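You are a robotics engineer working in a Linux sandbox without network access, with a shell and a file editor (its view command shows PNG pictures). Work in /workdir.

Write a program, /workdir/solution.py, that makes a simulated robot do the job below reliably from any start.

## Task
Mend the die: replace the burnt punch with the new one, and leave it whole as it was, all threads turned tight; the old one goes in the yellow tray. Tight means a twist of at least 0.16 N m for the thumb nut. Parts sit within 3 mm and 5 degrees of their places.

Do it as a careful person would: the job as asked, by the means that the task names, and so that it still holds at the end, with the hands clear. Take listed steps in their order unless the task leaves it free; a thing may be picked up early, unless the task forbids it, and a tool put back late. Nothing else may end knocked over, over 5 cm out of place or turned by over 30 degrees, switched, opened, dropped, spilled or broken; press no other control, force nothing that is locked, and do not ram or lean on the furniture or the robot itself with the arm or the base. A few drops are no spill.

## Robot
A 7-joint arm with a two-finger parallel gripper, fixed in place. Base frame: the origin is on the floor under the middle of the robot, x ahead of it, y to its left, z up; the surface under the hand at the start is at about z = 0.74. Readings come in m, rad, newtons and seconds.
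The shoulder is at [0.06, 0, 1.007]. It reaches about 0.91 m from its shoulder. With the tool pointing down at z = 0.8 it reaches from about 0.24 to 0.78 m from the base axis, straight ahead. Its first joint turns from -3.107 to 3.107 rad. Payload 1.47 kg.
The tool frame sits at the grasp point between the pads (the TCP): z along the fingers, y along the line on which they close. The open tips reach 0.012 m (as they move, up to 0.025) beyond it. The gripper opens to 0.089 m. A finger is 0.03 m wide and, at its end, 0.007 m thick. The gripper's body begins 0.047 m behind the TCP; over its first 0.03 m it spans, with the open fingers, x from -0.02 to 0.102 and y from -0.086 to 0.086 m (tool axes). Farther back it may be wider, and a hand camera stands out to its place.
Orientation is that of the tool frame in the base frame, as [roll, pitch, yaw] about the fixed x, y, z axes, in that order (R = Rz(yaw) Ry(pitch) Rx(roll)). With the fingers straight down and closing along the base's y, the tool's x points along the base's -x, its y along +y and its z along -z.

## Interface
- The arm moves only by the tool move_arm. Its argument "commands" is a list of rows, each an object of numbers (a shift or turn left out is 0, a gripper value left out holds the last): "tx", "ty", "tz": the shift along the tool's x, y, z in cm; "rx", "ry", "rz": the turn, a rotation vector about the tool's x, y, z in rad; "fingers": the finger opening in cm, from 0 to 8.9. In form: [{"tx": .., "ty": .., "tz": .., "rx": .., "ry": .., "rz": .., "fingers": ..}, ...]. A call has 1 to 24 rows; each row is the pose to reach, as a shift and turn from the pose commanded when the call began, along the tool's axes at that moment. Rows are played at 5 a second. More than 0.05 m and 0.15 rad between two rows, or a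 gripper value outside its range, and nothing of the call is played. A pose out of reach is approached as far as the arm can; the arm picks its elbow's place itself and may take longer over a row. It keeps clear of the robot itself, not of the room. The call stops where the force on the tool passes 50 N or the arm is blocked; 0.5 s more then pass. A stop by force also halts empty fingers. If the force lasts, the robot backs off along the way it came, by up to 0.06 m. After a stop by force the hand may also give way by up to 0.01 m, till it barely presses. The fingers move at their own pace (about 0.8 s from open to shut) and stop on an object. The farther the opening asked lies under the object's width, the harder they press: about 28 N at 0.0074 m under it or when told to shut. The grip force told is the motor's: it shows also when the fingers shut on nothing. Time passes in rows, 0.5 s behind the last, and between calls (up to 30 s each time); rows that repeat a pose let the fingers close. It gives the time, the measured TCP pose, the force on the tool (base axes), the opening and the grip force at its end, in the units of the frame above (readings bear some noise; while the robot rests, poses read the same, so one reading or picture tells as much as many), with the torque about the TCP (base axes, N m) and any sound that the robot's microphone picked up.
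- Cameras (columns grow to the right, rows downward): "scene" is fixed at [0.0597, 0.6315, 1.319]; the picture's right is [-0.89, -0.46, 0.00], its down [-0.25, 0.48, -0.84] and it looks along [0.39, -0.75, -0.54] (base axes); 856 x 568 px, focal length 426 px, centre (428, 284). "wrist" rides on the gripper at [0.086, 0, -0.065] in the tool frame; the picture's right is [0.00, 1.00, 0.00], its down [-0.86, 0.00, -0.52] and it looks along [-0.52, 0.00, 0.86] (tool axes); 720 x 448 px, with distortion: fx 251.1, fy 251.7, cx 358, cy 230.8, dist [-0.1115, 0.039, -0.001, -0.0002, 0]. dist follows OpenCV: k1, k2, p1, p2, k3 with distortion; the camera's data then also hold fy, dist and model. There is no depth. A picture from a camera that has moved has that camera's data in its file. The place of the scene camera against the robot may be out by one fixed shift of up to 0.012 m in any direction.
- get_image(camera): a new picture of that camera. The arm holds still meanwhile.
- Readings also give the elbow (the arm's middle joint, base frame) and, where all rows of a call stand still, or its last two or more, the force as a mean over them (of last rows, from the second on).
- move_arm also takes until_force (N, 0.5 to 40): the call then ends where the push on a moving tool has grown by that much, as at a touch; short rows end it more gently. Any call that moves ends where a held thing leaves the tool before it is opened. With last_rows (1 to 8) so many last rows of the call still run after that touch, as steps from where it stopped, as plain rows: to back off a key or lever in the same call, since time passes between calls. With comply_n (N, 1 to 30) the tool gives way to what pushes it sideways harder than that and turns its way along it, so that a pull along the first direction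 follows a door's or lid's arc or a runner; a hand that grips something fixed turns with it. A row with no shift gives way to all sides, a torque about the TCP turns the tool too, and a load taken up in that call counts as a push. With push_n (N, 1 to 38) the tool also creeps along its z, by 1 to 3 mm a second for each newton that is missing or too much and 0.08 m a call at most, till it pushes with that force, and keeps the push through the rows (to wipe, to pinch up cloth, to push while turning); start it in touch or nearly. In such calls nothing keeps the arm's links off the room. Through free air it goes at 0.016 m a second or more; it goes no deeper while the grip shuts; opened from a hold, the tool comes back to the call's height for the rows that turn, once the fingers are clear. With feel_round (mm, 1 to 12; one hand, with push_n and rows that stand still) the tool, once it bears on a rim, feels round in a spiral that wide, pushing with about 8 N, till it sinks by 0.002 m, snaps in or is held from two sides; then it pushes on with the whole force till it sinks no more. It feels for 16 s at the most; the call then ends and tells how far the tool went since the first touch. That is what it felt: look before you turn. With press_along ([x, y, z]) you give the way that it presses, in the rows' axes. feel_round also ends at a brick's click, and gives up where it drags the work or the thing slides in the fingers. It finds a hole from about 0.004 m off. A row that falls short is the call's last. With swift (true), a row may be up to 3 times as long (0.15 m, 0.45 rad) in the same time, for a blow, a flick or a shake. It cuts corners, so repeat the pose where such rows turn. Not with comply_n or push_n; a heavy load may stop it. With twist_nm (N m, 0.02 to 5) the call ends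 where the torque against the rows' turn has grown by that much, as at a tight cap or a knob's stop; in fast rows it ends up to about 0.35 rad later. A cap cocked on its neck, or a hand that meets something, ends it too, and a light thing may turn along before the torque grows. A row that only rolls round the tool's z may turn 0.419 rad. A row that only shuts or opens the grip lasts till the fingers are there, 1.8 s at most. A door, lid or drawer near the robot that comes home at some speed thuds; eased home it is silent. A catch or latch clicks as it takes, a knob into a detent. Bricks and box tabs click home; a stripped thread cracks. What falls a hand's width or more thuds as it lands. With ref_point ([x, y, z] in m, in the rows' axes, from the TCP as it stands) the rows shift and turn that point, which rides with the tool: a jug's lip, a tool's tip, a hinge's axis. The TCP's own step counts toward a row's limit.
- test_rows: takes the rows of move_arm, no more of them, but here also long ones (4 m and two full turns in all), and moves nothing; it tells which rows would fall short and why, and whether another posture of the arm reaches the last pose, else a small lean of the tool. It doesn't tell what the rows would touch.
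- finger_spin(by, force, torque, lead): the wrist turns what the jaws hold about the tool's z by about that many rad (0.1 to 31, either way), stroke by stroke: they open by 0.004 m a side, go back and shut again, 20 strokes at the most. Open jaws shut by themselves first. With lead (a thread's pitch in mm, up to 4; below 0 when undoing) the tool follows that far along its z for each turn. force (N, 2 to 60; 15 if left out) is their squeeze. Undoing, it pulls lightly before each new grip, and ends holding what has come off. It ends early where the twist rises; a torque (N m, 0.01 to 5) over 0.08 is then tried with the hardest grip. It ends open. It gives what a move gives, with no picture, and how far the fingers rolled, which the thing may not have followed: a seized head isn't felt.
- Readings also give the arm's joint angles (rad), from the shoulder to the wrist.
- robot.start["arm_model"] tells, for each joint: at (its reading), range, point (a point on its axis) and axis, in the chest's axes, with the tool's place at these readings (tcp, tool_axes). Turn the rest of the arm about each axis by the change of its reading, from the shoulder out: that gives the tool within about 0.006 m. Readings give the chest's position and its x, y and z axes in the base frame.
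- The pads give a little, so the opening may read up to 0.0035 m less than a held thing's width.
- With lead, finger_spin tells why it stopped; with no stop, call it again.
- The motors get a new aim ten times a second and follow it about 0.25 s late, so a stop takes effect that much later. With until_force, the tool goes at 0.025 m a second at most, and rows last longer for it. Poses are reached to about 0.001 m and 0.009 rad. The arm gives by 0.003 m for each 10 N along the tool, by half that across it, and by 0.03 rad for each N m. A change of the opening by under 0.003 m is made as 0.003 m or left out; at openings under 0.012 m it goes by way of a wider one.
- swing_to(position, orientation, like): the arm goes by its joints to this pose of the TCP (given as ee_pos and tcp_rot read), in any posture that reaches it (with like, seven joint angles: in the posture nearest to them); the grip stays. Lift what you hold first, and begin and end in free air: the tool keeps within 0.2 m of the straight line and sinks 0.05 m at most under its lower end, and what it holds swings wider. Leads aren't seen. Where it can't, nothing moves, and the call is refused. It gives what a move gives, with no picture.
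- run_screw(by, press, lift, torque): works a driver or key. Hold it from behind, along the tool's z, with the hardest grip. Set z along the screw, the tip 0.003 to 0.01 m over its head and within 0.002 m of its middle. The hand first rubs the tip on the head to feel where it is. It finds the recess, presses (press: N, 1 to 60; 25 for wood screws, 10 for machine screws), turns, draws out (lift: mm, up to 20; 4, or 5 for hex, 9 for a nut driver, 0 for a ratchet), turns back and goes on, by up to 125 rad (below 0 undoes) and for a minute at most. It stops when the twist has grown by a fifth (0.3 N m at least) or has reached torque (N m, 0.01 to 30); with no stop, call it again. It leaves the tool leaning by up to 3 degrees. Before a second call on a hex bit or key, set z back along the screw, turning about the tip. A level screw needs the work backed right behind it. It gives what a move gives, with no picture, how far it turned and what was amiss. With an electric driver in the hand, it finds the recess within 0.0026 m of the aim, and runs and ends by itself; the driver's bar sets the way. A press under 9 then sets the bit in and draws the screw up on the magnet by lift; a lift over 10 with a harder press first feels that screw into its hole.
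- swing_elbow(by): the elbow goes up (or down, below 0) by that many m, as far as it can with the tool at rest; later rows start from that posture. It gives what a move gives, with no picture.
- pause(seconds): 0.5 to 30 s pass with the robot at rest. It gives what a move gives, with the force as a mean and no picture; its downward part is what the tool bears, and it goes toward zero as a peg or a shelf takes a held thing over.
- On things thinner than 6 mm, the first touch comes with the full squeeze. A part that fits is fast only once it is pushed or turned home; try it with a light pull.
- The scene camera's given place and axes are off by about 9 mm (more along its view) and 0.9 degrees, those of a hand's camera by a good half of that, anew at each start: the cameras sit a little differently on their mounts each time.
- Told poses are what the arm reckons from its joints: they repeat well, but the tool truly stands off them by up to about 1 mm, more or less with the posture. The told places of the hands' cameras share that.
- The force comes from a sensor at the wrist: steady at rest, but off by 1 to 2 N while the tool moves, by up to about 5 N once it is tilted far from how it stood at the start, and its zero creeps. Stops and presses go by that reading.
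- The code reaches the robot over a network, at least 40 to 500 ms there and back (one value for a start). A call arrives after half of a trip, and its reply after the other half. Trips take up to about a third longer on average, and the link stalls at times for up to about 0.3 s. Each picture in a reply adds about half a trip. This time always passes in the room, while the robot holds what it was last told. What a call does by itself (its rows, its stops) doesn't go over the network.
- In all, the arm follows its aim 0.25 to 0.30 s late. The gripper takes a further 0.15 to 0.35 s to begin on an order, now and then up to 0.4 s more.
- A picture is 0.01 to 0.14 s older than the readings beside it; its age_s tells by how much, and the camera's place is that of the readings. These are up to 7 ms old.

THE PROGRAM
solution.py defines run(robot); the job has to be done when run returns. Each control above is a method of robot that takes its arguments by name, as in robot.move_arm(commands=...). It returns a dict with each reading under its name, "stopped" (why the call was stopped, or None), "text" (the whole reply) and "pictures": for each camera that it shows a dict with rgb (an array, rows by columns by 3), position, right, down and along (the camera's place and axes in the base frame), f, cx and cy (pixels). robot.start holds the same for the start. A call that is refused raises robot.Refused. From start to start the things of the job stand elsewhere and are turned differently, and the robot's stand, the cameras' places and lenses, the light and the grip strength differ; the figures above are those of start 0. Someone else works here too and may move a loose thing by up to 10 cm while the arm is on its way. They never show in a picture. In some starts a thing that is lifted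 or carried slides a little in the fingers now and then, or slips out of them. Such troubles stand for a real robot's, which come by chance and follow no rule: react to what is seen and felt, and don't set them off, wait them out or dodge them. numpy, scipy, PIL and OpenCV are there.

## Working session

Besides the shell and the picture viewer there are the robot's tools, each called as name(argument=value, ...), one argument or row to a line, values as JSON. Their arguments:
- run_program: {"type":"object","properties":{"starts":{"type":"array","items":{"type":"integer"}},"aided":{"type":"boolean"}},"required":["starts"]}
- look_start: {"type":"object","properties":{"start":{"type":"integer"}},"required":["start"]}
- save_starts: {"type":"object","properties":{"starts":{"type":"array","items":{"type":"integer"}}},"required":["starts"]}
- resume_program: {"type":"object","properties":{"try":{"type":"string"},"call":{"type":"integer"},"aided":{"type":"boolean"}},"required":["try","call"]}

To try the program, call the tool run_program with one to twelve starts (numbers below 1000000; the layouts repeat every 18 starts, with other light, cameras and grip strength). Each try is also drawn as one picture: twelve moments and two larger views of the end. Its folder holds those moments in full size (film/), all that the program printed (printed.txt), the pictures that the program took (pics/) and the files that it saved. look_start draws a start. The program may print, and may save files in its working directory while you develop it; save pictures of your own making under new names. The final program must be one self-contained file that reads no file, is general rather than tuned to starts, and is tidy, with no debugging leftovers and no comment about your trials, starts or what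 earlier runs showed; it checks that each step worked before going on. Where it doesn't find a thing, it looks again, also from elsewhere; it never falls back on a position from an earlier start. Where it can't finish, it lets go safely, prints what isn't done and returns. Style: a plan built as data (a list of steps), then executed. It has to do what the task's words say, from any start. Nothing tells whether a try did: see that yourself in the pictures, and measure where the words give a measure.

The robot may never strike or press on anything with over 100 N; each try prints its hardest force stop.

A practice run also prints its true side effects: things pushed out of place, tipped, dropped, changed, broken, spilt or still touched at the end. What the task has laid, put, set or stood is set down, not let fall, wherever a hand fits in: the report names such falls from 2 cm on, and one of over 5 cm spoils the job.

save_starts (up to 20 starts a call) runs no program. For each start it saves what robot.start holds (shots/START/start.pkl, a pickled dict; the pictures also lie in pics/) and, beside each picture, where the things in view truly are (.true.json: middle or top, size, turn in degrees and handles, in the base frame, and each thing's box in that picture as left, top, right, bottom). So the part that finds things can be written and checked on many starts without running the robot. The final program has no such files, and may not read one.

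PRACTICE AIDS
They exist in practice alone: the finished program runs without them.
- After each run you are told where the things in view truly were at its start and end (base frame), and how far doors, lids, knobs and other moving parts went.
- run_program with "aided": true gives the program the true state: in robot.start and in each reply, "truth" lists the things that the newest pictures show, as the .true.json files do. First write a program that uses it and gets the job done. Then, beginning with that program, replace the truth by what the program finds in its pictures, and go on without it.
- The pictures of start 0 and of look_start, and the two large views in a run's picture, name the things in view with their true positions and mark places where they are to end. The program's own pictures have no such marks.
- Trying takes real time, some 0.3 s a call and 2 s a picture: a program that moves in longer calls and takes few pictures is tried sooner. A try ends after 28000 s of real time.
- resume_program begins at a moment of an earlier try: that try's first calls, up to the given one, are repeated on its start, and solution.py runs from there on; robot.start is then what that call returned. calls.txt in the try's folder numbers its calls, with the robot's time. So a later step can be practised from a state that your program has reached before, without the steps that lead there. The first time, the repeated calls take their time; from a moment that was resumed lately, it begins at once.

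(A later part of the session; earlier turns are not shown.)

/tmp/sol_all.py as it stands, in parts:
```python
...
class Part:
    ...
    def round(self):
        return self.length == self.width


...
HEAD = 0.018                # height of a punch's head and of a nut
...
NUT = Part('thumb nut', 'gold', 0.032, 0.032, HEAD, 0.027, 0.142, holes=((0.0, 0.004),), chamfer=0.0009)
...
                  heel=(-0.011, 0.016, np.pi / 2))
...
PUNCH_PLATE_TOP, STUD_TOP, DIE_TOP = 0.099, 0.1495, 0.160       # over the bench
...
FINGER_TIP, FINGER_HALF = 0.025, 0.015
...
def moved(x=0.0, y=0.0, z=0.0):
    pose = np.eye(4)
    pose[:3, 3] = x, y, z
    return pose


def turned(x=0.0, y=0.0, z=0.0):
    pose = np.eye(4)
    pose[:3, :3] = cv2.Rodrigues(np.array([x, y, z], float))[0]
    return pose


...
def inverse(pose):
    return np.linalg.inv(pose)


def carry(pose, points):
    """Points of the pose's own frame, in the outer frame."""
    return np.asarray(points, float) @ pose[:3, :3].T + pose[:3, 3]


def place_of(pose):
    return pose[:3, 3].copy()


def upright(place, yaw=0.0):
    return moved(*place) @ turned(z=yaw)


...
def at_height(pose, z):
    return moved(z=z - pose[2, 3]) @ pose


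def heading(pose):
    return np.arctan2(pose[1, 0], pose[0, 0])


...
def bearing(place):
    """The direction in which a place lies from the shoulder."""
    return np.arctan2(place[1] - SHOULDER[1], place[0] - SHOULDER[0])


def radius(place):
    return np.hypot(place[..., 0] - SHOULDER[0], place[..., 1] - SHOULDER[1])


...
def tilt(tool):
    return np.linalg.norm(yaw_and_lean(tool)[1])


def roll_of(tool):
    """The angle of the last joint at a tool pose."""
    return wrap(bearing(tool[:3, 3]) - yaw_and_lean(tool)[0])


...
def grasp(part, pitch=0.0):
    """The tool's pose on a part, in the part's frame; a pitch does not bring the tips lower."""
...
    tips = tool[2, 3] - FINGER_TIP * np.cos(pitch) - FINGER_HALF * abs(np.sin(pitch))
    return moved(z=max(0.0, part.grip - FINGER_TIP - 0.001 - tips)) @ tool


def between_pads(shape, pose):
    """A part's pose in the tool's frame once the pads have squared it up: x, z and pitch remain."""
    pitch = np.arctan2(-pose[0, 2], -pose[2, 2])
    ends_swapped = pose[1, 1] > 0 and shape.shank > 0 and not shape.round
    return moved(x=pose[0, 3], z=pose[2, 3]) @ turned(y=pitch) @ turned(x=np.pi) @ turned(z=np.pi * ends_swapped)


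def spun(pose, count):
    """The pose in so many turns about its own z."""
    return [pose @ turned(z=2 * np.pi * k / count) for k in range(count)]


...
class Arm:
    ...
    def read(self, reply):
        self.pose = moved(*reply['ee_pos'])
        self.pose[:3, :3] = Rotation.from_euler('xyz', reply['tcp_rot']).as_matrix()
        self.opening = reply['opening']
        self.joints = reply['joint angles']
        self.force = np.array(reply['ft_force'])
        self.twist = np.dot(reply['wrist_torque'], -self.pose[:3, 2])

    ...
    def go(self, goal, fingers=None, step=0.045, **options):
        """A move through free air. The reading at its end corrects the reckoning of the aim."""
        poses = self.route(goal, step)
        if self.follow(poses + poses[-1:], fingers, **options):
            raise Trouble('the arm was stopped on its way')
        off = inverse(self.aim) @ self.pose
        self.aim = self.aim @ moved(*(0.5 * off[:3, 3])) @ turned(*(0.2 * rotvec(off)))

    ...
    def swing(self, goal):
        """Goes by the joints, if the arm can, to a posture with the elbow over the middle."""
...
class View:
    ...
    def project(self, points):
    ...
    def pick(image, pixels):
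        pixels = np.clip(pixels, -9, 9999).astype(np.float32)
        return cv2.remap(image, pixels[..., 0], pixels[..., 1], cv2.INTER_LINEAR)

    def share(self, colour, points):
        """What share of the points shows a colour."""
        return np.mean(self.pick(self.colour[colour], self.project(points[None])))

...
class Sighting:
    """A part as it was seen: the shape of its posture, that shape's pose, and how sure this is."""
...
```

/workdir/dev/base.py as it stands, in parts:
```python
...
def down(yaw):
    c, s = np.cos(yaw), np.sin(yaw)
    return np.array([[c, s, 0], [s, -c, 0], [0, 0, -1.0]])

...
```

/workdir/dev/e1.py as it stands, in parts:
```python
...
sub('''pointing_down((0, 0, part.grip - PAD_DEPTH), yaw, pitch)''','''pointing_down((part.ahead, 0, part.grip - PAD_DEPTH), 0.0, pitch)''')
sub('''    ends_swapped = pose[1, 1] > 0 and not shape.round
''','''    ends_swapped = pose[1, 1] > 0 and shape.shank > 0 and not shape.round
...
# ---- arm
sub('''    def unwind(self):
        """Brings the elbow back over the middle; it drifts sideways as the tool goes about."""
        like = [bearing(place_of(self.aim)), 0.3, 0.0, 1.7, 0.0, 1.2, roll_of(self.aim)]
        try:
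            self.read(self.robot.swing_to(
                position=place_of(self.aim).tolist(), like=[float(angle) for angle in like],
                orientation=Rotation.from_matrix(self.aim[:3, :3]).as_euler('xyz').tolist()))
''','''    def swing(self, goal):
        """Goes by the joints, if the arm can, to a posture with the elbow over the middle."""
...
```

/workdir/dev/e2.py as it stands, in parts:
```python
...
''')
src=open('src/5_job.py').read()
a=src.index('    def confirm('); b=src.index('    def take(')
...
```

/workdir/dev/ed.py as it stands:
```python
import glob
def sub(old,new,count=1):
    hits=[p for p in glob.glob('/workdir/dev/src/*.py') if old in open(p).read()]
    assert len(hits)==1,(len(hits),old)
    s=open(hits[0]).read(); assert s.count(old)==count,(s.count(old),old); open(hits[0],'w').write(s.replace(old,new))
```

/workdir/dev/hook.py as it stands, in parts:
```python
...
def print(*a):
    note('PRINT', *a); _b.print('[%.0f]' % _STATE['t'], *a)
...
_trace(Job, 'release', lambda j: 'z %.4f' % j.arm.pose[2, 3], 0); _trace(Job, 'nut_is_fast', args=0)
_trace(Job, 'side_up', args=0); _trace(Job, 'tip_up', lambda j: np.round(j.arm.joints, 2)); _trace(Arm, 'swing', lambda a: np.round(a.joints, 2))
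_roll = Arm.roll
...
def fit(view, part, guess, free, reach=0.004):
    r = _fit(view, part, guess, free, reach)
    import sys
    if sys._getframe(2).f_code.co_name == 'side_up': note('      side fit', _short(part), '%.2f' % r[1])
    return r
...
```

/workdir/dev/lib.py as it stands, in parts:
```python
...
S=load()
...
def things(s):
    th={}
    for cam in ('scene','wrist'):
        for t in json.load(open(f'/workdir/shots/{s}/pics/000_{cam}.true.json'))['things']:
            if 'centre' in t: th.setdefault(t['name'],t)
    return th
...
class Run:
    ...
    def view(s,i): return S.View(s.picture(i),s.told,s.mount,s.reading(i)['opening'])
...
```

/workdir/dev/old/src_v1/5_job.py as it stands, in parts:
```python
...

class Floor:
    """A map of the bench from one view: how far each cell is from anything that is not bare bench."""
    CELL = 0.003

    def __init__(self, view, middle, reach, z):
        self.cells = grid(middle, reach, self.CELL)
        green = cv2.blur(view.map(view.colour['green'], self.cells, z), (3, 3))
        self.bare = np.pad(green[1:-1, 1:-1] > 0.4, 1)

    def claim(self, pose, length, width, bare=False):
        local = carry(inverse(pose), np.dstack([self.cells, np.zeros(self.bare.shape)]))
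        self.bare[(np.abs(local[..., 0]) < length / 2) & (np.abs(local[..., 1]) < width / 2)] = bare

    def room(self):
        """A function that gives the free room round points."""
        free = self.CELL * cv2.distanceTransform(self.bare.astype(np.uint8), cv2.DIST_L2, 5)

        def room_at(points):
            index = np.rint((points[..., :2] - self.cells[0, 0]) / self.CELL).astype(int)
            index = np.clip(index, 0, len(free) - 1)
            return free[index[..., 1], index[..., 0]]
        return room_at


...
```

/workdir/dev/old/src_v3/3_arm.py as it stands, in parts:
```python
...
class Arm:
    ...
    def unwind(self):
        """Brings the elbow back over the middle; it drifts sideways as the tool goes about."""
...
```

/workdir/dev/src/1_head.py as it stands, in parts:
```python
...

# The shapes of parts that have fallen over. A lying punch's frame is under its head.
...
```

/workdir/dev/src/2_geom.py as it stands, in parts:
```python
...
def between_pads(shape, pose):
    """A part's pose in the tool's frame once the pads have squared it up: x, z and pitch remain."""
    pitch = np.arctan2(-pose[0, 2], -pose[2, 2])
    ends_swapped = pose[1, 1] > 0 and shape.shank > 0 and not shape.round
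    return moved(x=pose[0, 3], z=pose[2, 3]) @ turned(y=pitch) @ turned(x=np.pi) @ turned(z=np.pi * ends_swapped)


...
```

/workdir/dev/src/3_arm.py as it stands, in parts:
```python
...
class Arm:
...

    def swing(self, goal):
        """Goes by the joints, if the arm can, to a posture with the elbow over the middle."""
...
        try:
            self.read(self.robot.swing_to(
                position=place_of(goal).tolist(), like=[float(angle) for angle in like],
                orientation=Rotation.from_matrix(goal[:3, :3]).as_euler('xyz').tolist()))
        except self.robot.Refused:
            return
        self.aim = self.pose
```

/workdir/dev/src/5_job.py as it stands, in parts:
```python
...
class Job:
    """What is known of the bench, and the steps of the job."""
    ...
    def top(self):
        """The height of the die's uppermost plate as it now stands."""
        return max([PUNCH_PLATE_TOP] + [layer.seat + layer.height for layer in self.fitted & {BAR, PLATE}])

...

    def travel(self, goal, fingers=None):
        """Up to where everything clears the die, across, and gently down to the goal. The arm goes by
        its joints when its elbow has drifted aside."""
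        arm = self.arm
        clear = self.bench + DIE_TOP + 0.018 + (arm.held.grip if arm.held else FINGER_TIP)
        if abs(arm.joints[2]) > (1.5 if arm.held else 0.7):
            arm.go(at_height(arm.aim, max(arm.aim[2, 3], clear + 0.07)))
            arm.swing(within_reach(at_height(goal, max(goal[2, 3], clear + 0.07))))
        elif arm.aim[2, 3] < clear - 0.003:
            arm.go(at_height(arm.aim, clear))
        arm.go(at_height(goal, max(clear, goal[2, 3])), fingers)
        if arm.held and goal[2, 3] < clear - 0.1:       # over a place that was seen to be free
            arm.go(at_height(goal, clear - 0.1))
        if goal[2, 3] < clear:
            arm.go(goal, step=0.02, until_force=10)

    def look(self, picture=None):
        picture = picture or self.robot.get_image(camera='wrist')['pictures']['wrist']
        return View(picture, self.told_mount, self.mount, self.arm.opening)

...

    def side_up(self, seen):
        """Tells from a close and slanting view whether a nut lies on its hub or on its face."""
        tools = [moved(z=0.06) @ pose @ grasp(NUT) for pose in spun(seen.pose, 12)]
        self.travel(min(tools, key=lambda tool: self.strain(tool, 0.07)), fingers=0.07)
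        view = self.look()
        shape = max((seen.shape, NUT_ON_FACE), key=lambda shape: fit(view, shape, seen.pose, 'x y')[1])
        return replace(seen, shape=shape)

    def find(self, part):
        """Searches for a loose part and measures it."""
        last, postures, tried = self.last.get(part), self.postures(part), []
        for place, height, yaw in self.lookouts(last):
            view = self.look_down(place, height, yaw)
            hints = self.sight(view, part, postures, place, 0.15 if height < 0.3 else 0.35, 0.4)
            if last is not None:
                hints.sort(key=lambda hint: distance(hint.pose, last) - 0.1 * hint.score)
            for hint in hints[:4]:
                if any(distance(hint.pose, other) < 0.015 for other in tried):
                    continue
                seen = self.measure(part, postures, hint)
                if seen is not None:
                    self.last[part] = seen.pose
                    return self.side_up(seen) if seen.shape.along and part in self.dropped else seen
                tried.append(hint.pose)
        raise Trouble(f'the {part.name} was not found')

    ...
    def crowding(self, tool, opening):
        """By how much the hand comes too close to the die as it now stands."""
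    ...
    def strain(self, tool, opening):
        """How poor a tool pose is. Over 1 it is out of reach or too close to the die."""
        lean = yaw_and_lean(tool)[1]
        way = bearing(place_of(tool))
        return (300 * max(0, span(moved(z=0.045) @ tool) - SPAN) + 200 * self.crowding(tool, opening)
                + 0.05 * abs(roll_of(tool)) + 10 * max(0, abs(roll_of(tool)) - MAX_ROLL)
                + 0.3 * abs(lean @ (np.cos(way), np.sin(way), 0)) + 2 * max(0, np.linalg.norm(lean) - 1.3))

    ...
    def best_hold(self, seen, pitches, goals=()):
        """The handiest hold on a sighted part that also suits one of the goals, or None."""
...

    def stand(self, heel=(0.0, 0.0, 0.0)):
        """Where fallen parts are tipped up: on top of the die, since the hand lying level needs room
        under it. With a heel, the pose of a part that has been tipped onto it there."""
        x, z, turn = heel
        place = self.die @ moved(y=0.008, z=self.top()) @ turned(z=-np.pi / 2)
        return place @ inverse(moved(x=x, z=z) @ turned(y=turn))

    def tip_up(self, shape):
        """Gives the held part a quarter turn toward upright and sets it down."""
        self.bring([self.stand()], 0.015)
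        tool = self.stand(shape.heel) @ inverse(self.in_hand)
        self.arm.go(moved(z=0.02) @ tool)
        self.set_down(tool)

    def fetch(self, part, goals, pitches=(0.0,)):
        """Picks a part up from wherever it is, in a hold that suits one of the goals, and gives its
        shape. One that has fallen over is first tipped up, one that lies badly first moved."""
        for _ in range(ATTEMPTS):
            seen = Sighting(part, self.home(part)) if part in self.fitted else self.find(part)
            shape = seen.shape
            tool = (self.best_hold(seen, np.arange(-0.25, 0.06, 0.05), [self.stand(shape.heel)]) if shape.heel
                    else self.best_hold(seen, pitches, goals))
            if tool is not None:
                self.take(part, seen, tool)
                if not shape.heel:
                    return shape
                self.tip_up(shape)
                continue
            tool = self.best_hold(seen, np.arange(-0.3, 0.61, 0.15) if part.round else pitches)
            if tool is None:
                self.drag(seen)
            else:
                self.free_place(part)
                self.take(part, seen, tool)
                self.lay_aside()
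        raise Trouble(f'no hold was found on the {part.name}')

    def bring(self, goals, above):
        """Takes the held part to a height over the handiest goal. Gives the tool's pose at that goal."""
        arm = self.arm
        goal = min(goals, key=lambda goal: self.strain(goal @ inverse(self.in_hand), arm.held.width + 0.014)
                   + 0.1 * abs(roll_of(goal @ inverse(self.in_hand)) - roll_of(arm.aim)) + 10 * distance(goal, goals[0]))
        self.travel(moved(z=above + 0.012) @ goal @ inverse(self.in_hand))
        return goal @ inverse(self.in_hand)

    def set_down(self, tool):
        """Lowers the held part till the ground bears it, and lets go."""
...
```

```bash
cd /workdir/dev; cat > e3.py <<'E'
from ed import sub
sub('''    def swing(self, goal):
        """Goes by the joints, if the arm can, to a posture with the elbow over the middle."""
        like = [bearing(place_of(goal)), 0.3, 0.0, 1.7, 0.0, 1.2, roll_of(goal)]
        try:
            self.read(self.robot.swing_to(
                position=place_of(goal).tolist(), like=[float(angle) for angle in like],
                orientation=Rotation.from_matrix(goal[:3, :3]).as_euler('xyz').tolist()))
''','''    def unwind(self):
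        """Brings the elbow back over the middle, if the arm can; the tool ends where it is."""
        like = [bearing(place_of(self.aim)), 0.3, 0.0, 1.7, 0.0, 1.2 - 1.6 * tilt(self.aim), roll_of(self.aim)]
        try:
            self.read(self.robot.swing_to(
                position=place_of(self.aim).tolist(), like=[float(angle) for angle in like],
                orientation=Rotation.from_matrix(self.aim[:3, :3]).as_euler('xyz').tolist()))
''')
src=open('src/5_job.py').read()
a=src.index('    def travel('); b=src.index("        arm.go(at_height(goal, max(clear, goal[2, 3])), fingers)")
sub(src[a:b],'''    def clear_height(self):
        """Where the TCP has to be for the fingers and what they hold to clear the die."""
        return self.bench + DIE_TOP + 0.018 + (self.arm.held.grip if self.arm.held else FINGER_TIP)

    def mind_elbow(self, limit):
        """The elbow drifts sideways as the tool goes about. Past a limit it is brought back."""
        arm = self.arm
        if abs(arm.joints[2]) > limit:
            arm.go(at_height(arm.aim, max(arm.aim[2, 3], self.clear_height() + 0.07)))
            arm.unwind()

    def travel(self, goal, fingers=None):
        """Up to where everything clears the die, across, and gently down to the goal."""
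        arm, clear = self.arm, self.clear_height()
        self.mind_elbow(1.5 if arm.held else 0.7)
        if arm.aim[2, 3] < clear - 0.003:
            arm.go(at_height(arm.aim, clear))
''')
src=open('src/5_job.py').read()
a=src.index('    def stand('); b=src.index('    def fetch(')
sub(src[a:b],'''    def stand(self, heel=(0.0, 0.0, 0.0)):
        """Where fallen parts are tipped up: on top of the die, since the hand lying level needs room
        under it. With a heel, the pose of a part that has been tipped onto it there."""
        x, z, turn = heel
        slant = np.cos(bearing(place_of(self.die)) - heading(self.die))
        place = carry(self.die, (0.045 * slant, 0.004, self.top()))
        return upright(place, bearing(place)) @ inverse(moved(x=x, z=z) @ turned(y=turn))

    def tip_up(self, shape):
        """Gives the held part a quarter turn toward upright, in the arm's plane, and sets it down."""
        self.bring([self.stand()], 0.015)
        self.mind_elbow(0.3)
        tool = self.stand(shape.heel) @ inverse(self.in_hand)
        self.arm.go(moved(z=0.02) @ tool)
        self.set_down(tool)

''')
src=open('src/5_job.py').read()
a=src.index('    def side_up('); b=src.index('    def find(')
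sub(src[a:b],'''    def locate_hub(self, seen):
        """Settles on which side a dropped nut has its hub."""
        if seen.shape is NUT_ON_RIM:
            return replace(seen, pose=seen.pose @ turned(z=np.pi * hub_is_ahead(seen.view, seen.pose)))
        tools = [moved(z=0.06) @ pose @ grasp(NUT) for pose in spun(seen.pose, 12)]
        self.travel(min(tools, key=lambda tool: self.strain(tool, 0.07)), fingers=0.07)
        return replace(seen, shape=NUT_ON_FACE) if hub_is_up(self.look(), seen.pose) else seen

''')
sub("return self.side_up(seen) if seen.shape.along and part in self.dropped else seen","return self.locate_hub(seen) if part.along and part in self.dropped else seen")
sub('''class Floor:''','''def hub_is_up(view, pose):
    """Whether a slanting view shows the dark side of a hub across a nut's face."""
    pose, _ = fit(view, replace(NUT, holes=()), pose, 'x y')
    eye = carry(inverse(pose), place_of(view.camera)) * (1, 1, 0)
    line = carry(pose, np.outer(np.linspace(0.0035, 0.012, 18), eye / np.linalg.norm(eye)) + (0, 0, HEAD))
    shade = view.pick(view.brightness, view.project(line[None]))[0]
    flanks = np.minimum(np.maximum.accumulate(shade), np.maximum.accumulate(shade[::-1])[::-1])
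    return np.any(shade < 0.75 * flanks)


def hub_is_ahead(view, pose):
    """Whether a nut on its rim, seen from above, stands out more toward +x in the middle than at its edges."""
    xs, middles = np.linspace(-0.018, 0.018, 37), []
    for ys in ((-0.004, 0, 0.004), (-0.013, -0.0115, 0.0115, 0.013)):
        gold = np.array([view.share('gold', carry(pose, [(x, y, 0.024) for y in ys])) for x in xs])
        middles.append(gold @ xs / max(gold.sum(), 1e-6))
    return middles[0] > middles[1]


class Floor:''')
sub("ends_swapped = pose[1, 1] > 0 and shape.shank > 0 and not shape.round","ends_swapped = pose[1, 1] > 0 and not shape.round")
sub("# The shapes of parts that have fallen over. A lying punch's frame is under its head.","# The shapes of parts that have fallen over. On their sides they have the hub or shank toward -x.")
E
python e3.py; sed -i "s/_trace(Job, 'side_up', args=0)/_trace(Job, 'locate_hub', args=0)/; s/_trace(Arm, 'swing'/_trace(Arm, 'unwind'/" hook.py
cat > t.py <<'E'
from lib import *
for s in (0,2,5,8,9,12,13,15):
  for extra in (0,0.015):
    th=things(s); c=np.array(th['blue top plate']['centre']); c[:2]+=extra*(c[:2]-[0.06,0])/S.radius(c)
    j=S.Job.__new__(S.Job); j.bench=0.74; j.failed=[]; j.socket=-S.SOCKET
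    j.die=S.upright((c[0],c[1],0.74),np.radians(90 if c[1]>0 else 45))
    out=[]
    for fitted,shape in (({S.PLATE,S.BAR},S.NUT_ON_RIM),({S.PLATE,S.BAR},S.NUT_ON_FACE),(set(),S.LYING_PUNCH)):
        j.fitted=fitted
        pose=j.stand()@S.moved(x=0.004)
        t=j.best_hold(S.Sighting(shape,pose),np.arange(-0.25,0.06,0.05),[j.stand(shape.heel)])
        if t is None: out.append('None'); continue
        ih=S.between_pads(shape,S.inverse(t)@pose); lv=j.stand(shape.heel)@S.inverse(ih)
        out.append('lean %.0f roll %.1f strain %.2f / %.2f crowd %.1f'%(np.degrees(S.tilt(lv)),S.roll_of(t),j.strain(t,shape.width+0.018),j.strain(lv,shape.width+0.018),1000*j.crowding(lv,shape.width+0.018)))
    print(s,extra,round(S.radius(c),3),out)
E
python t.py
```

```text
0 0 0.601 ['lean 79 roll 0.0 strain 0.00 / 0.14 crowd 0.0', 'lean 76 roll 0.0 strain 0.00 / 0.04 crowd 0.0', 'lean 86 roll 0.0 strain 0.96 / 0.40 crowd 0.0']
0 0.015 0.616 ['lean 81 roll 0.0 strain 0.00 / 0.24 crowd 0.0', 'lean 79 roll 0.0 strain 0.00 / 0.14 crowd 0.0', 'lean 86 roll 0.0 strain 0.96 / 0.40 crowd 0.0']
2 0 0.6 ['lean 79 roll 0.0 strain 0.00 / 0.16 crowd 0.1', 'lean 76 roll 0.0 strain 0.00 / 0.04 crowd 0.0', 'lean 83 roll 0.0 strain 0.89 / 0.30 crowd 0.0']
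2 0.015 0.615 ['lean 81 roll 0.0 strain 0.00 / 0.96 crowd 3.6', 'lean 81 roll 0.0 strain 0.00 / 0.24 crowd 0.0', 'lean 83 roll 0.0 strain 0.89 / 0.30 crowd 0.0']
5 0 0.675 ['None', 'lean 90 roll 0.0 strain 0.00 / 0.54 crowd 0.0', 'lean 83 roll 0.0 strain 0.20 / 0.30 crowd 0.0']
5 0.015 0.69 ['None', 'lean 93 roll 0.0 strain 0.00 / 0.64 crowd 0.0', 'lean 83 roll 0.0 strain 0.20 / 0.30 crowd 0.0']
8 0 0.57 ['lean 76 roll 0.0 strain 0.00 / 0.04 crowd 0.0', 'lean 76 roll 0.0 strain 0.00 / 0.04 crowd 0.0', 'lean 74 roll 0.0 strain 0.00 / 0.00 crowd 0.0']
8 0.015 0.585 ['lean 76 roll 0.0 strain 0.00 / 0.04 crowd 0.0', 'lean 76 roll 0.0 strain 0.00 / 0.04 crowd 0.0', 'lean 74 roll 0.0 strain 0.00 / 0.00 crowd 0.0']
9 0 0.619 ['lean 79 roll 0.0 strain 0.00 / 0.14 crowd 0.0', 'lean 79 roll 0.0 strain 0.00 / 0.14 crowd 0.0', 'lean 74 roll 0.0 strain 0.00 / 0.00 crowd 0.0']
9 0.015 0.634 ['lean 84 roll 0.0 strain 0.00 / 0.34 crowd 0.0', 'lean 81 roll 0.0 strain 0.00 / 0.24 crowd 0.0', 'lean 74 roll 0.0 strain 0.00 / 0.00 crowd 0.0']
12 0 0.557 ['lean 76 roll 0.0 strain 0.00 / 0.04 crowd 0.0', 'lean 76 roll 0.0 strain 0.00 / 0.04 crowd 0.0', 'lean 86 roll 0.0 strain 0.19 / 0.40 crowd 0.0']
12 0.015 0.572 ['lean 76 roll 0.0 strain 0.00 / 0.04 crowd 0.0', 'lean 76 roll 0.0 strain 0.00 / 0.04 crowd 0.0', 'lean 86 roll 0.0 strain 0.19 / 0.40 crowd 0.0']
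13 0 0.666 ['None', 'None', 'None']
13 0.015 0.681 ['None', 'None', 'None']
15 0 0.684 ['None', 'lean 93 roll 0.0 strain 0.00 / 0.97 crowd 1.7', 'lean 86 roll 0.0 strain 0.52 / 0.40 crowd 0.0']
15 0.015 0.699 ['None', 'None', 'lean 86 roll 0.0 strain 0.52 / 0.40 crowd 0.0']
```

```bash
cd /workdir/dev; ls; wc -l src/*.py; cat src/1_head.py src/2_geom.py
```

```text
base.py
build.sh
col.py
drop.py
e1.py
e2.py
e3.py
ed.py
hook.py
kin.py
lay.py
lib.py
mont.py
old
planA.py
planB.py
src
t.py
t1.py
t10.py
t11.py
t12.py
t13.py
t14.py
t15.py
t16.py
t17.py
t18.py
t2.py
t3.py
t4.py
t5.py
t6.py
t7.py
t8.py
t9.py
   86 src/1_head.py
  145 src/2_geom.py
  109 src/3_arm.py
  261 src/4_vision.py
  675 src/5_job.py
 1276 total
"""Mend the clinch die: its burnt punch goes into the yellow tray and the new one takes its place.

The job is the list PLAN at the end of this file. Things are found with the hand camera, which is
first calibrated on the die's two thumb nuts. A step that fails is begun again from what is then
seen. Lengths are in m, angles in rad, forces in N.
"""
from dataclasses import dataclass, replace

import cv2
import numpy as np
from scipy.optimize import least_squares
from scipy.spatial.transform import Rotation


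# ---------------------------------------------------------------- the things and the robot

@dataclass(frozen=True)
class Part:
    """A loose thing. Its frame stands at the middle of its foot, x along its length, z up."""
    name: str
    colour: str
    length: float
    width: float
    height: float
    grip: float = 0.0       # height of the TCP over its foot when it is taken
    seat: float = 0.0       # height of its foot over the bench when it is in the die
    along: float = 0.0      # its place along the die
    holes: tuple = ()       # (x, radius) of each hole in the top face
    chamfer: float = 0.0
    shank: float = 0.0      # length of a punch's shank
    sharp: bool = True      # whether its outline shows well enough to be measured
    hub: float = 0.0        # height of a hub that stands on the top face
    ahead: float = 0.0      # x of the pads' middle when it is taken
    heel: tuple = ()        # if it has to be tipped up: x and z of its next foot, and the turn about y

    @property
    def round(self):
        return self.length == self.width


POST = 0.088                # from the die's middle to each guide post with its stud
SOCKET = 0.046              # from the die's middle to each punch
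HEAD = 0.018                # height of a punch's head and of a nut
SHANK_RADIUS = 0.006
POST_HOLES = ((-POST, 0.0085), (POST, 0.0085))
NUT = Part('thumb nut', 'gold', 0.032, 0.032, HEAD, 0.027, 0.142, holes=((0.0, 0.004),), chamfer=0.0009)
RIGHT_NUT = replace(NUT, name='right thumb nut', along=-POST)
LEFT_NUT = replace(NUT, name='left thumb nut', along=POST)
PLATE = Part('top plate', 'blue', 0.216, 0.048, 0.014, 0.0245, 0.127, holes=POST_HOLES)
BAR = Part('backing bar', 'black', 0.216, 0.032, 0.010, 0.0265, 0.117, holes=POST_HOLES)
NEW_PUNCH = Part('new punch', 'gold', 0.022, 0.022, 0.058, 0.068, 0.059, chamfer=0.0004, shank=0.040)
OLD_PUNCH = replace(NEW_PUNCH, name='burnt punch', colour='brown', sharp=False)
TRAY = Part('yellow tray', 'yellow', 0.140, 0.100, 0.035)
TRAY_FLOOR = 0.004

# The shapes of parts that have fallen over. On their sides they have the hub or shank toward -x.
NUT_ON_FACE = replace(NUT, height=0.014, hub=0.004, ahead=0.006, heel=(-0.016, 0.007, np.pi / 2))
NUT_ON_RIM = Part('thumb nut', 'gold', 0.014, 0.032, 0.016, 0.0265, sharp=False, ahead=0.009,
                  heel=(-0.011, 0.016, np.pi / 2))
LYING_PUNCH = Part('new punch', 'gold', HEAD, 0.022, 0.011, 0.0265, shank=0.040, sharp=False,
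                   heel=(-0.049, 0.006, np.radians(83)))
ON_ITS_SIDE = {RIGHT_NUT: NUT_ON_RIM, LEFT_NUT: NUT_ON_RIM, NEW_PUNCH: LYING_PUNCH,
               OLD_PUNCH: replace(LYING_PUNCH, name='burnt punch', colour='brown', heel=())}

PUNCH_PLATE_TOP, STUD_TOP, DIE_TOP = 0.099, 0.1495, 0.160       # over the bench
THREAD_LEAD = 0.00125 / (2 * np.pi)                             # m per rad
TIGHT = 0.28                                                    # N m; 0.16 is asked for
# Where each part is laid aside if there is room, in the die's frame; none is carried over another.
BERTHS = {PLATE: (0, 0.23), BAR: (0, 0.145), RIGHT_NUT: (0.25, 0.17), LEFT_NUT: (0.17, 0.16),
          NEW_PUNCH: (-0.17, 0.14), OLD_PUNCH: (0.24, 0.14)}

BENCH = 0.74                # roughly; the true height is felt
SHOULDER = np.array([0.06, 0.0, 1.007])
WRIST_BACK, WRIST_ASIDE = 0.2469, 0.076     # the wrist's joint, seen from the TCP
SPAN = 0.640                # shoulder to wrist, with the elbow not quite straight
MAX_ROLL = 2.65             # of the last joint, either way
CAMERA_OUT = 0.086          # along the tool's x
FINGER_TIP, FINGER_HALF = 0.025, 0.015
PAD_DEPTH = 0.018           # from the TCP to where the pads bear on a part
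ATTEMPTS = 8


class Trouble(Exception):
    """A step has not worked."""


# ---------------------------------------------------------------- poses (4 x 4 matrices)

def moved(x=0.0, y=0.0, z=0.0):
    pose = np.eye(4)
    pose[:3, 3] = x, y, z
    return pose


def turned(x=0.0, y=0.0, z=0.0):
    pose = np.eye(4)
    pose[:3, :3] = cv2.Rodrigues(np.array([x, y, z], float))[0]
    return pose


def rotvec(pose):
    return Rotation.from_matrix(pose[:3, :3]).as_rotvec()


def inverse(pose):
    return np.linalg.inv(pose)


def carry(pose, points):
    """Points of the pose's own frame, in the outer frame."""
    return np.asarray(points, float) @ pose[:3, :3].T + pose[:3, 3]


def place_of(pose):
    return pose[:3, 3].copy()


def upright(place, yaw=0.0):
    return moved(*place) @ turned(z=yaw)


def pointing_down(place, yaw, pitch=0.0):
    """A tool pose. A positive pitch swings the fingers toward the camera's side."""
    return upright(place, yaw) @ turned(x=np.pi) @ turned(y=pitch)


def leaned(pose, lean):
    """The pose, turned about its own origin by a rotation vector in base axes."""
    result = turned(*lean) @ pose
    result[:3, 3] = pose[:3, 3]
    return result


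def at_height(pose, z):
    return moved(z=z - pose[2, 3]) @ pose


def heading(pose):
    return np.arctan2(pose[1, 0], pose[0, 0])


def distance(a, b):
    """Between two poses, seen from above."""
    return np.linalg.norm(a[:2, 3] - b[:2, 3])


def wrap(angle):
    return (angle + np.pi) % (2 * np.pi) - np.pi


def bearing(place):
    """The direction in which a place lies from the shoulder."""
    return np.arctan2(place[1] - SHOULDER[1], place[0] - SHOULDER[0])


def radius(place):
    return np.hypot(place[..., 0] - SHOULDER[0], place[..., 1] - SHOULDER[1])


def yaw_and_lean(tool):
    """Splits a tool pose into a yaw and a lean from straight down."""
    axis = np.cross([0, 0, -1], tool[:3, 2])
    size = np.linalg.norm(axis)
    lean = axis * np.arctan2(size, -tool[2, 2]) / max(size, 1e-9)
    return heading(leaned(tool, -lean)), lean


def tilt(tool):
    return np.linalg.norm(yaw_and_lean(tool)[1])


def roll_of(tool):
    """The angle of the last joint at a tool pose."""
    return wrap(bearing(tool[:3, 3]) - yaw_and_lean(tool)[0])


def span(tool):
    """How far the arm has to stretch for a tool pose."""
    axis = tool[:3, 2]
    wrist = tool[:3, 3] - WRIST_BACK * axis - SHOULDER
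    along = wrist @ axis
    return np.hypot(along, np.linalg.norm(wrist - along * axis) - WRIST_ASIDE)


def within_reach(tool):
    """The tool pose, leaning outward as far as the arm needs it."""
    way = bearing(tool[:3, 3])
    for _ in range(200):
        if span(tool) <= SPAN:
            return tool
        tool = leaned(tool, 0.004 * np.array([np.sin(way), -np.cos(way), 0]))
    raise Trouble('a place is out of reach')


def finger_tip(opening):
    """How far the tips stand out beyond the TCP; the fingers swing on links."""
    return np.sqrt(0.055 ** 2 - (opening / 2 - 0.009) ** 2) - 0.030


def grasp(part, pitch=0.0):
    """The tool's pose on a part, in the part's frame; a pitch does not bring the tips lower."""
    tool = pointing_down((part.ahead, 0, part.grip - PAD_DEPTH), 0.0, pitch) @ moved(z=-PAD_DEPTH)
    tips = tool[2, 3] - FINGER_TIP * np.cos(pitch) - FINGER_HALF * abs(np.sin(pitch))
    return moved(z=max(0.0, part.grip - FINGER_TIP - 0.001 - tips)) @ tool


def between_pads(shape, pose):
    """A part's pose in the tool's frame once the pads have squared it up: x, z and pitch remain."""
    pitch = np.arctan2(-pose[0, 2], -pose[2, 2])
    ends_swapped = pose[1, 1] > 0 and not shape.round
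    return moved(x=pose[0, 3], z=pose[2, 3]) @ turned(y=pitch) @ turned(x=np.pi) @ turned(z=np.pi * ends_swapped)


def spun(pose, count):
    """The pose in so many turns about its own z."""
    return [pose @ turned(z=2 * np.pi * k / count) for k in range(count)]


def hand_points(opening):
    """Points on the outside of the hand, in the tool's frame, and the gap that each should keep."""
    half = 0.06 + 0.3 * opening
    points = [(x, y, -0.047) for x in np.linspace(-0.02, 0.102, 9) for y in np.linspace(-half, half, 11)]
    points += [(0.11, y, -0.075) for y in (-0.04, 0, 0.04)]
    points += [(0.045 * np.cos(a), 0.06 * np.sin(a), z) for a in np.arange(12) * np.pi / 6 for z in (-0.077, -0.12, -0.17)]
    for z, thickness in ((finger_tip(opening), 0.008), (0.0, 0.014), (-0.015, 0.025), (-0.03, 0.04)):
        points += [(x, side * (opening / 2 + y), z)
                   for x in (-FINGER_HALF, 0, FINGER_HALF) for side in (-1, 1) for y in (0, thickness)]
    points = np.array(points)
    return points, np.interp(-points[:, 2], (-0.02, 0.047), (0.0, 0.014))
```

```bash
cd /workdir/dev; cat src/3_arm.py
```

```text
# ---------------------------------------------------------------- the arm

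class Arm:
    """Moves the tool to poses of the base frame; `aim` is the pose that was last commanded."""

    def __init__(self, robot):
        self.robot = robot
        self.held = None
        self.read(robot.start)
        self.aim = self.pose

    def read(self, reply):
        self.pose = moved(*reply['ee_pos'])
        self.pose[:3, :3] = Rotation.from_euler('xyz', reply['tcp_rot']).as_matrix()
        self.opening = reply['opening']
        self.joints = reply['joint angles']
        self.force = np.array(reply['ft_force'])
        self.twist = np.dot(reply['wrist_torque'], -self.pose[:3, 2])

    def play(self, steps, fingers=None, **options):
        """Plays rows of (shift, turn) in tool axes. Tells whether the call was stopped."""
        rows = [dict(zip(('tx', 'ty', 'tz', 'rx', 'ry', 'rz'), map(float, [*(100 * shift), *turn])))
                for shift, turn in steps]
        if fingers is not None:
            rows = [dict(row, fingers=100 * fingers) for row in rows]
        reply = self.robot.move_arm(commands=rows, **options)
        self.read(reply)
        return bool(reply['stopped'])

    def has_lost_hold(self):
        return self.held is not None and self.opening < self.held.width - 0.006

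    def follow(self, poses, fingers=None, **options):
        """Goes through the poses, one to a row. Tells whether it was stopped on the way."""
        for first in range(0, len(poses), 20):
            stretch, start = poses[first:first + 20], self.aim
            steps = [inverse(start) @ pose for pose in stretch]
            stopped = self.play([(step[:3, 3], rotvec(step)) for step in steps], fingers, **options)
            stopped = stopped or np.linalg.norm(place_of(self.pose) - place_of(stretch[-1])) > 0.01
            self.aim = self.stopping_place(start, stretch[-1]) if stopped else stretch[-1]
            if self.has_lost_hold():
                raise Trouble(f'the {self.held.name} slipped out of the fingers')
            if stopped:
                return True
        return False

    def stopping_place(self, start, end):
        """What stays commanded after a stop: on a straight line, the point that the tool reached."""
        way = place_of(end) - place_of(start)
        share = way @ (place_of(self.pose) - place_of(start)) / max(way @ way, 1e-12)
        pose = moved(*(share * way)) @ start
        off = inverse(pose) @ self.pose
        straight = np.linalg.norm(off[:3, 3]) < 0.003 and np.linalg.norm(rotvec(off)) < 0.02
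        return pose if straight else self.pose

    def route(self, goal, step):
        """Poses from the aim to the goal, eased at both ends, turning the way the last joint can."""
        (yaw, lean), (_, last_lean) = yaw_and_lean(self.aim), yaw_and_lean(goal)
        here, there = place_of(self.aim), place_of(goal)
        roll = self.joints[6] + wrap(roll_of(self.aim) - self.joints[6])
        turn = bearing(there) - bearing(here) - (roll_of(goal) - roll)
        count = 2 + int(max(np.linalg.norm(there - here) / step, abs(turn) / 0.13))
        while True:
            speed = np.minimum(np.minimum(np.arange(1, count + 1), np.arange(count, 0, -1)), 3)
            poses = [within_reach(leaned(pointing_down(here + t * (there - here), yaw + t * turn),
                                         lean + t * (last_lean - lean)))
                     for t in np.cumsum(speed) / speed.sum()]
            steps = [inverse(a) @ b for a, b in zip([self.aim] + poses, poses)]
            if all(np.linalg.norm(s[:3, 3]) <= step and np.linalg.norm(rotvec(s)) <= 0.13 for s in steps):
                return poses
            count += 1 + count // 10

    def go(self, goal, fingers=None, step=0.045, **options):
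        """A move through free air. The reading at its end corrects the reckoning of the aim."""
        poses = self.route(goal, step)
        if self.follow(poses + poses[-1:], fingers, **options):
            raise Trouble('the arm was stopped on its way')
        off = inverse(self.aim) @ self.pose
        self.aim = self.aim @ moved(*(0.5 * off[:3, 3])) @ turned(*(0.2 * rotvec(off)))

    def creep(self, z, force, step=0.002):
        """Straight up or down to a height. Tells whether it met a resistance of `force` before."""
        heights = np.linspace(self.aim[2, 3], z, 2 + int(abs(z - self.aim[2, 3]) / step))[1:]
        return self.follow([at_height(self.aim, height) for height in heights], until_force=force)

    def roll(self, angle, place, rate=0.41, **options):
        """Rolls about the tool's z (clockwise from above) while the TCP goes to a place close by."""
        shift = carry(inverse(self.aim), place)
        count = 1 + int(abs(angle) / rate)
        stopped = self.play([(t * shift, (0, 0, t * angle)) for t in np.arange(1, count + 1) / count],
                            **options)
        self.aim = self.pose if stopped else self.aim @ moved(*shift) @ turned(z=angle)
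        return stopped

    def fingers(self, opening):
        self.play([(np.zeros(3), np.zeros(3))] * 2, opening)

    def unwind(self):
        """Brings the elbow back over the middle, if the arm can; the tool ends where it is."""
        like = [bearing(place_of(self.aim)), 0.3, 0.0, 1.7, 0.0, 1.2 - 1.6 * tilt(self.aim), roll_of(self.aim)]
        try:
            self.read(self.robot.swing_to(
                position=place_of(self.aim).tolist(), like=[float(angle) for angle in like],
                orientation=Rotation.from_matrix(self.aim[:3, :3]).as_euler('xyz').tolist()))
        except self.robot.Refused:
            return
        self.aim = self.pose
```

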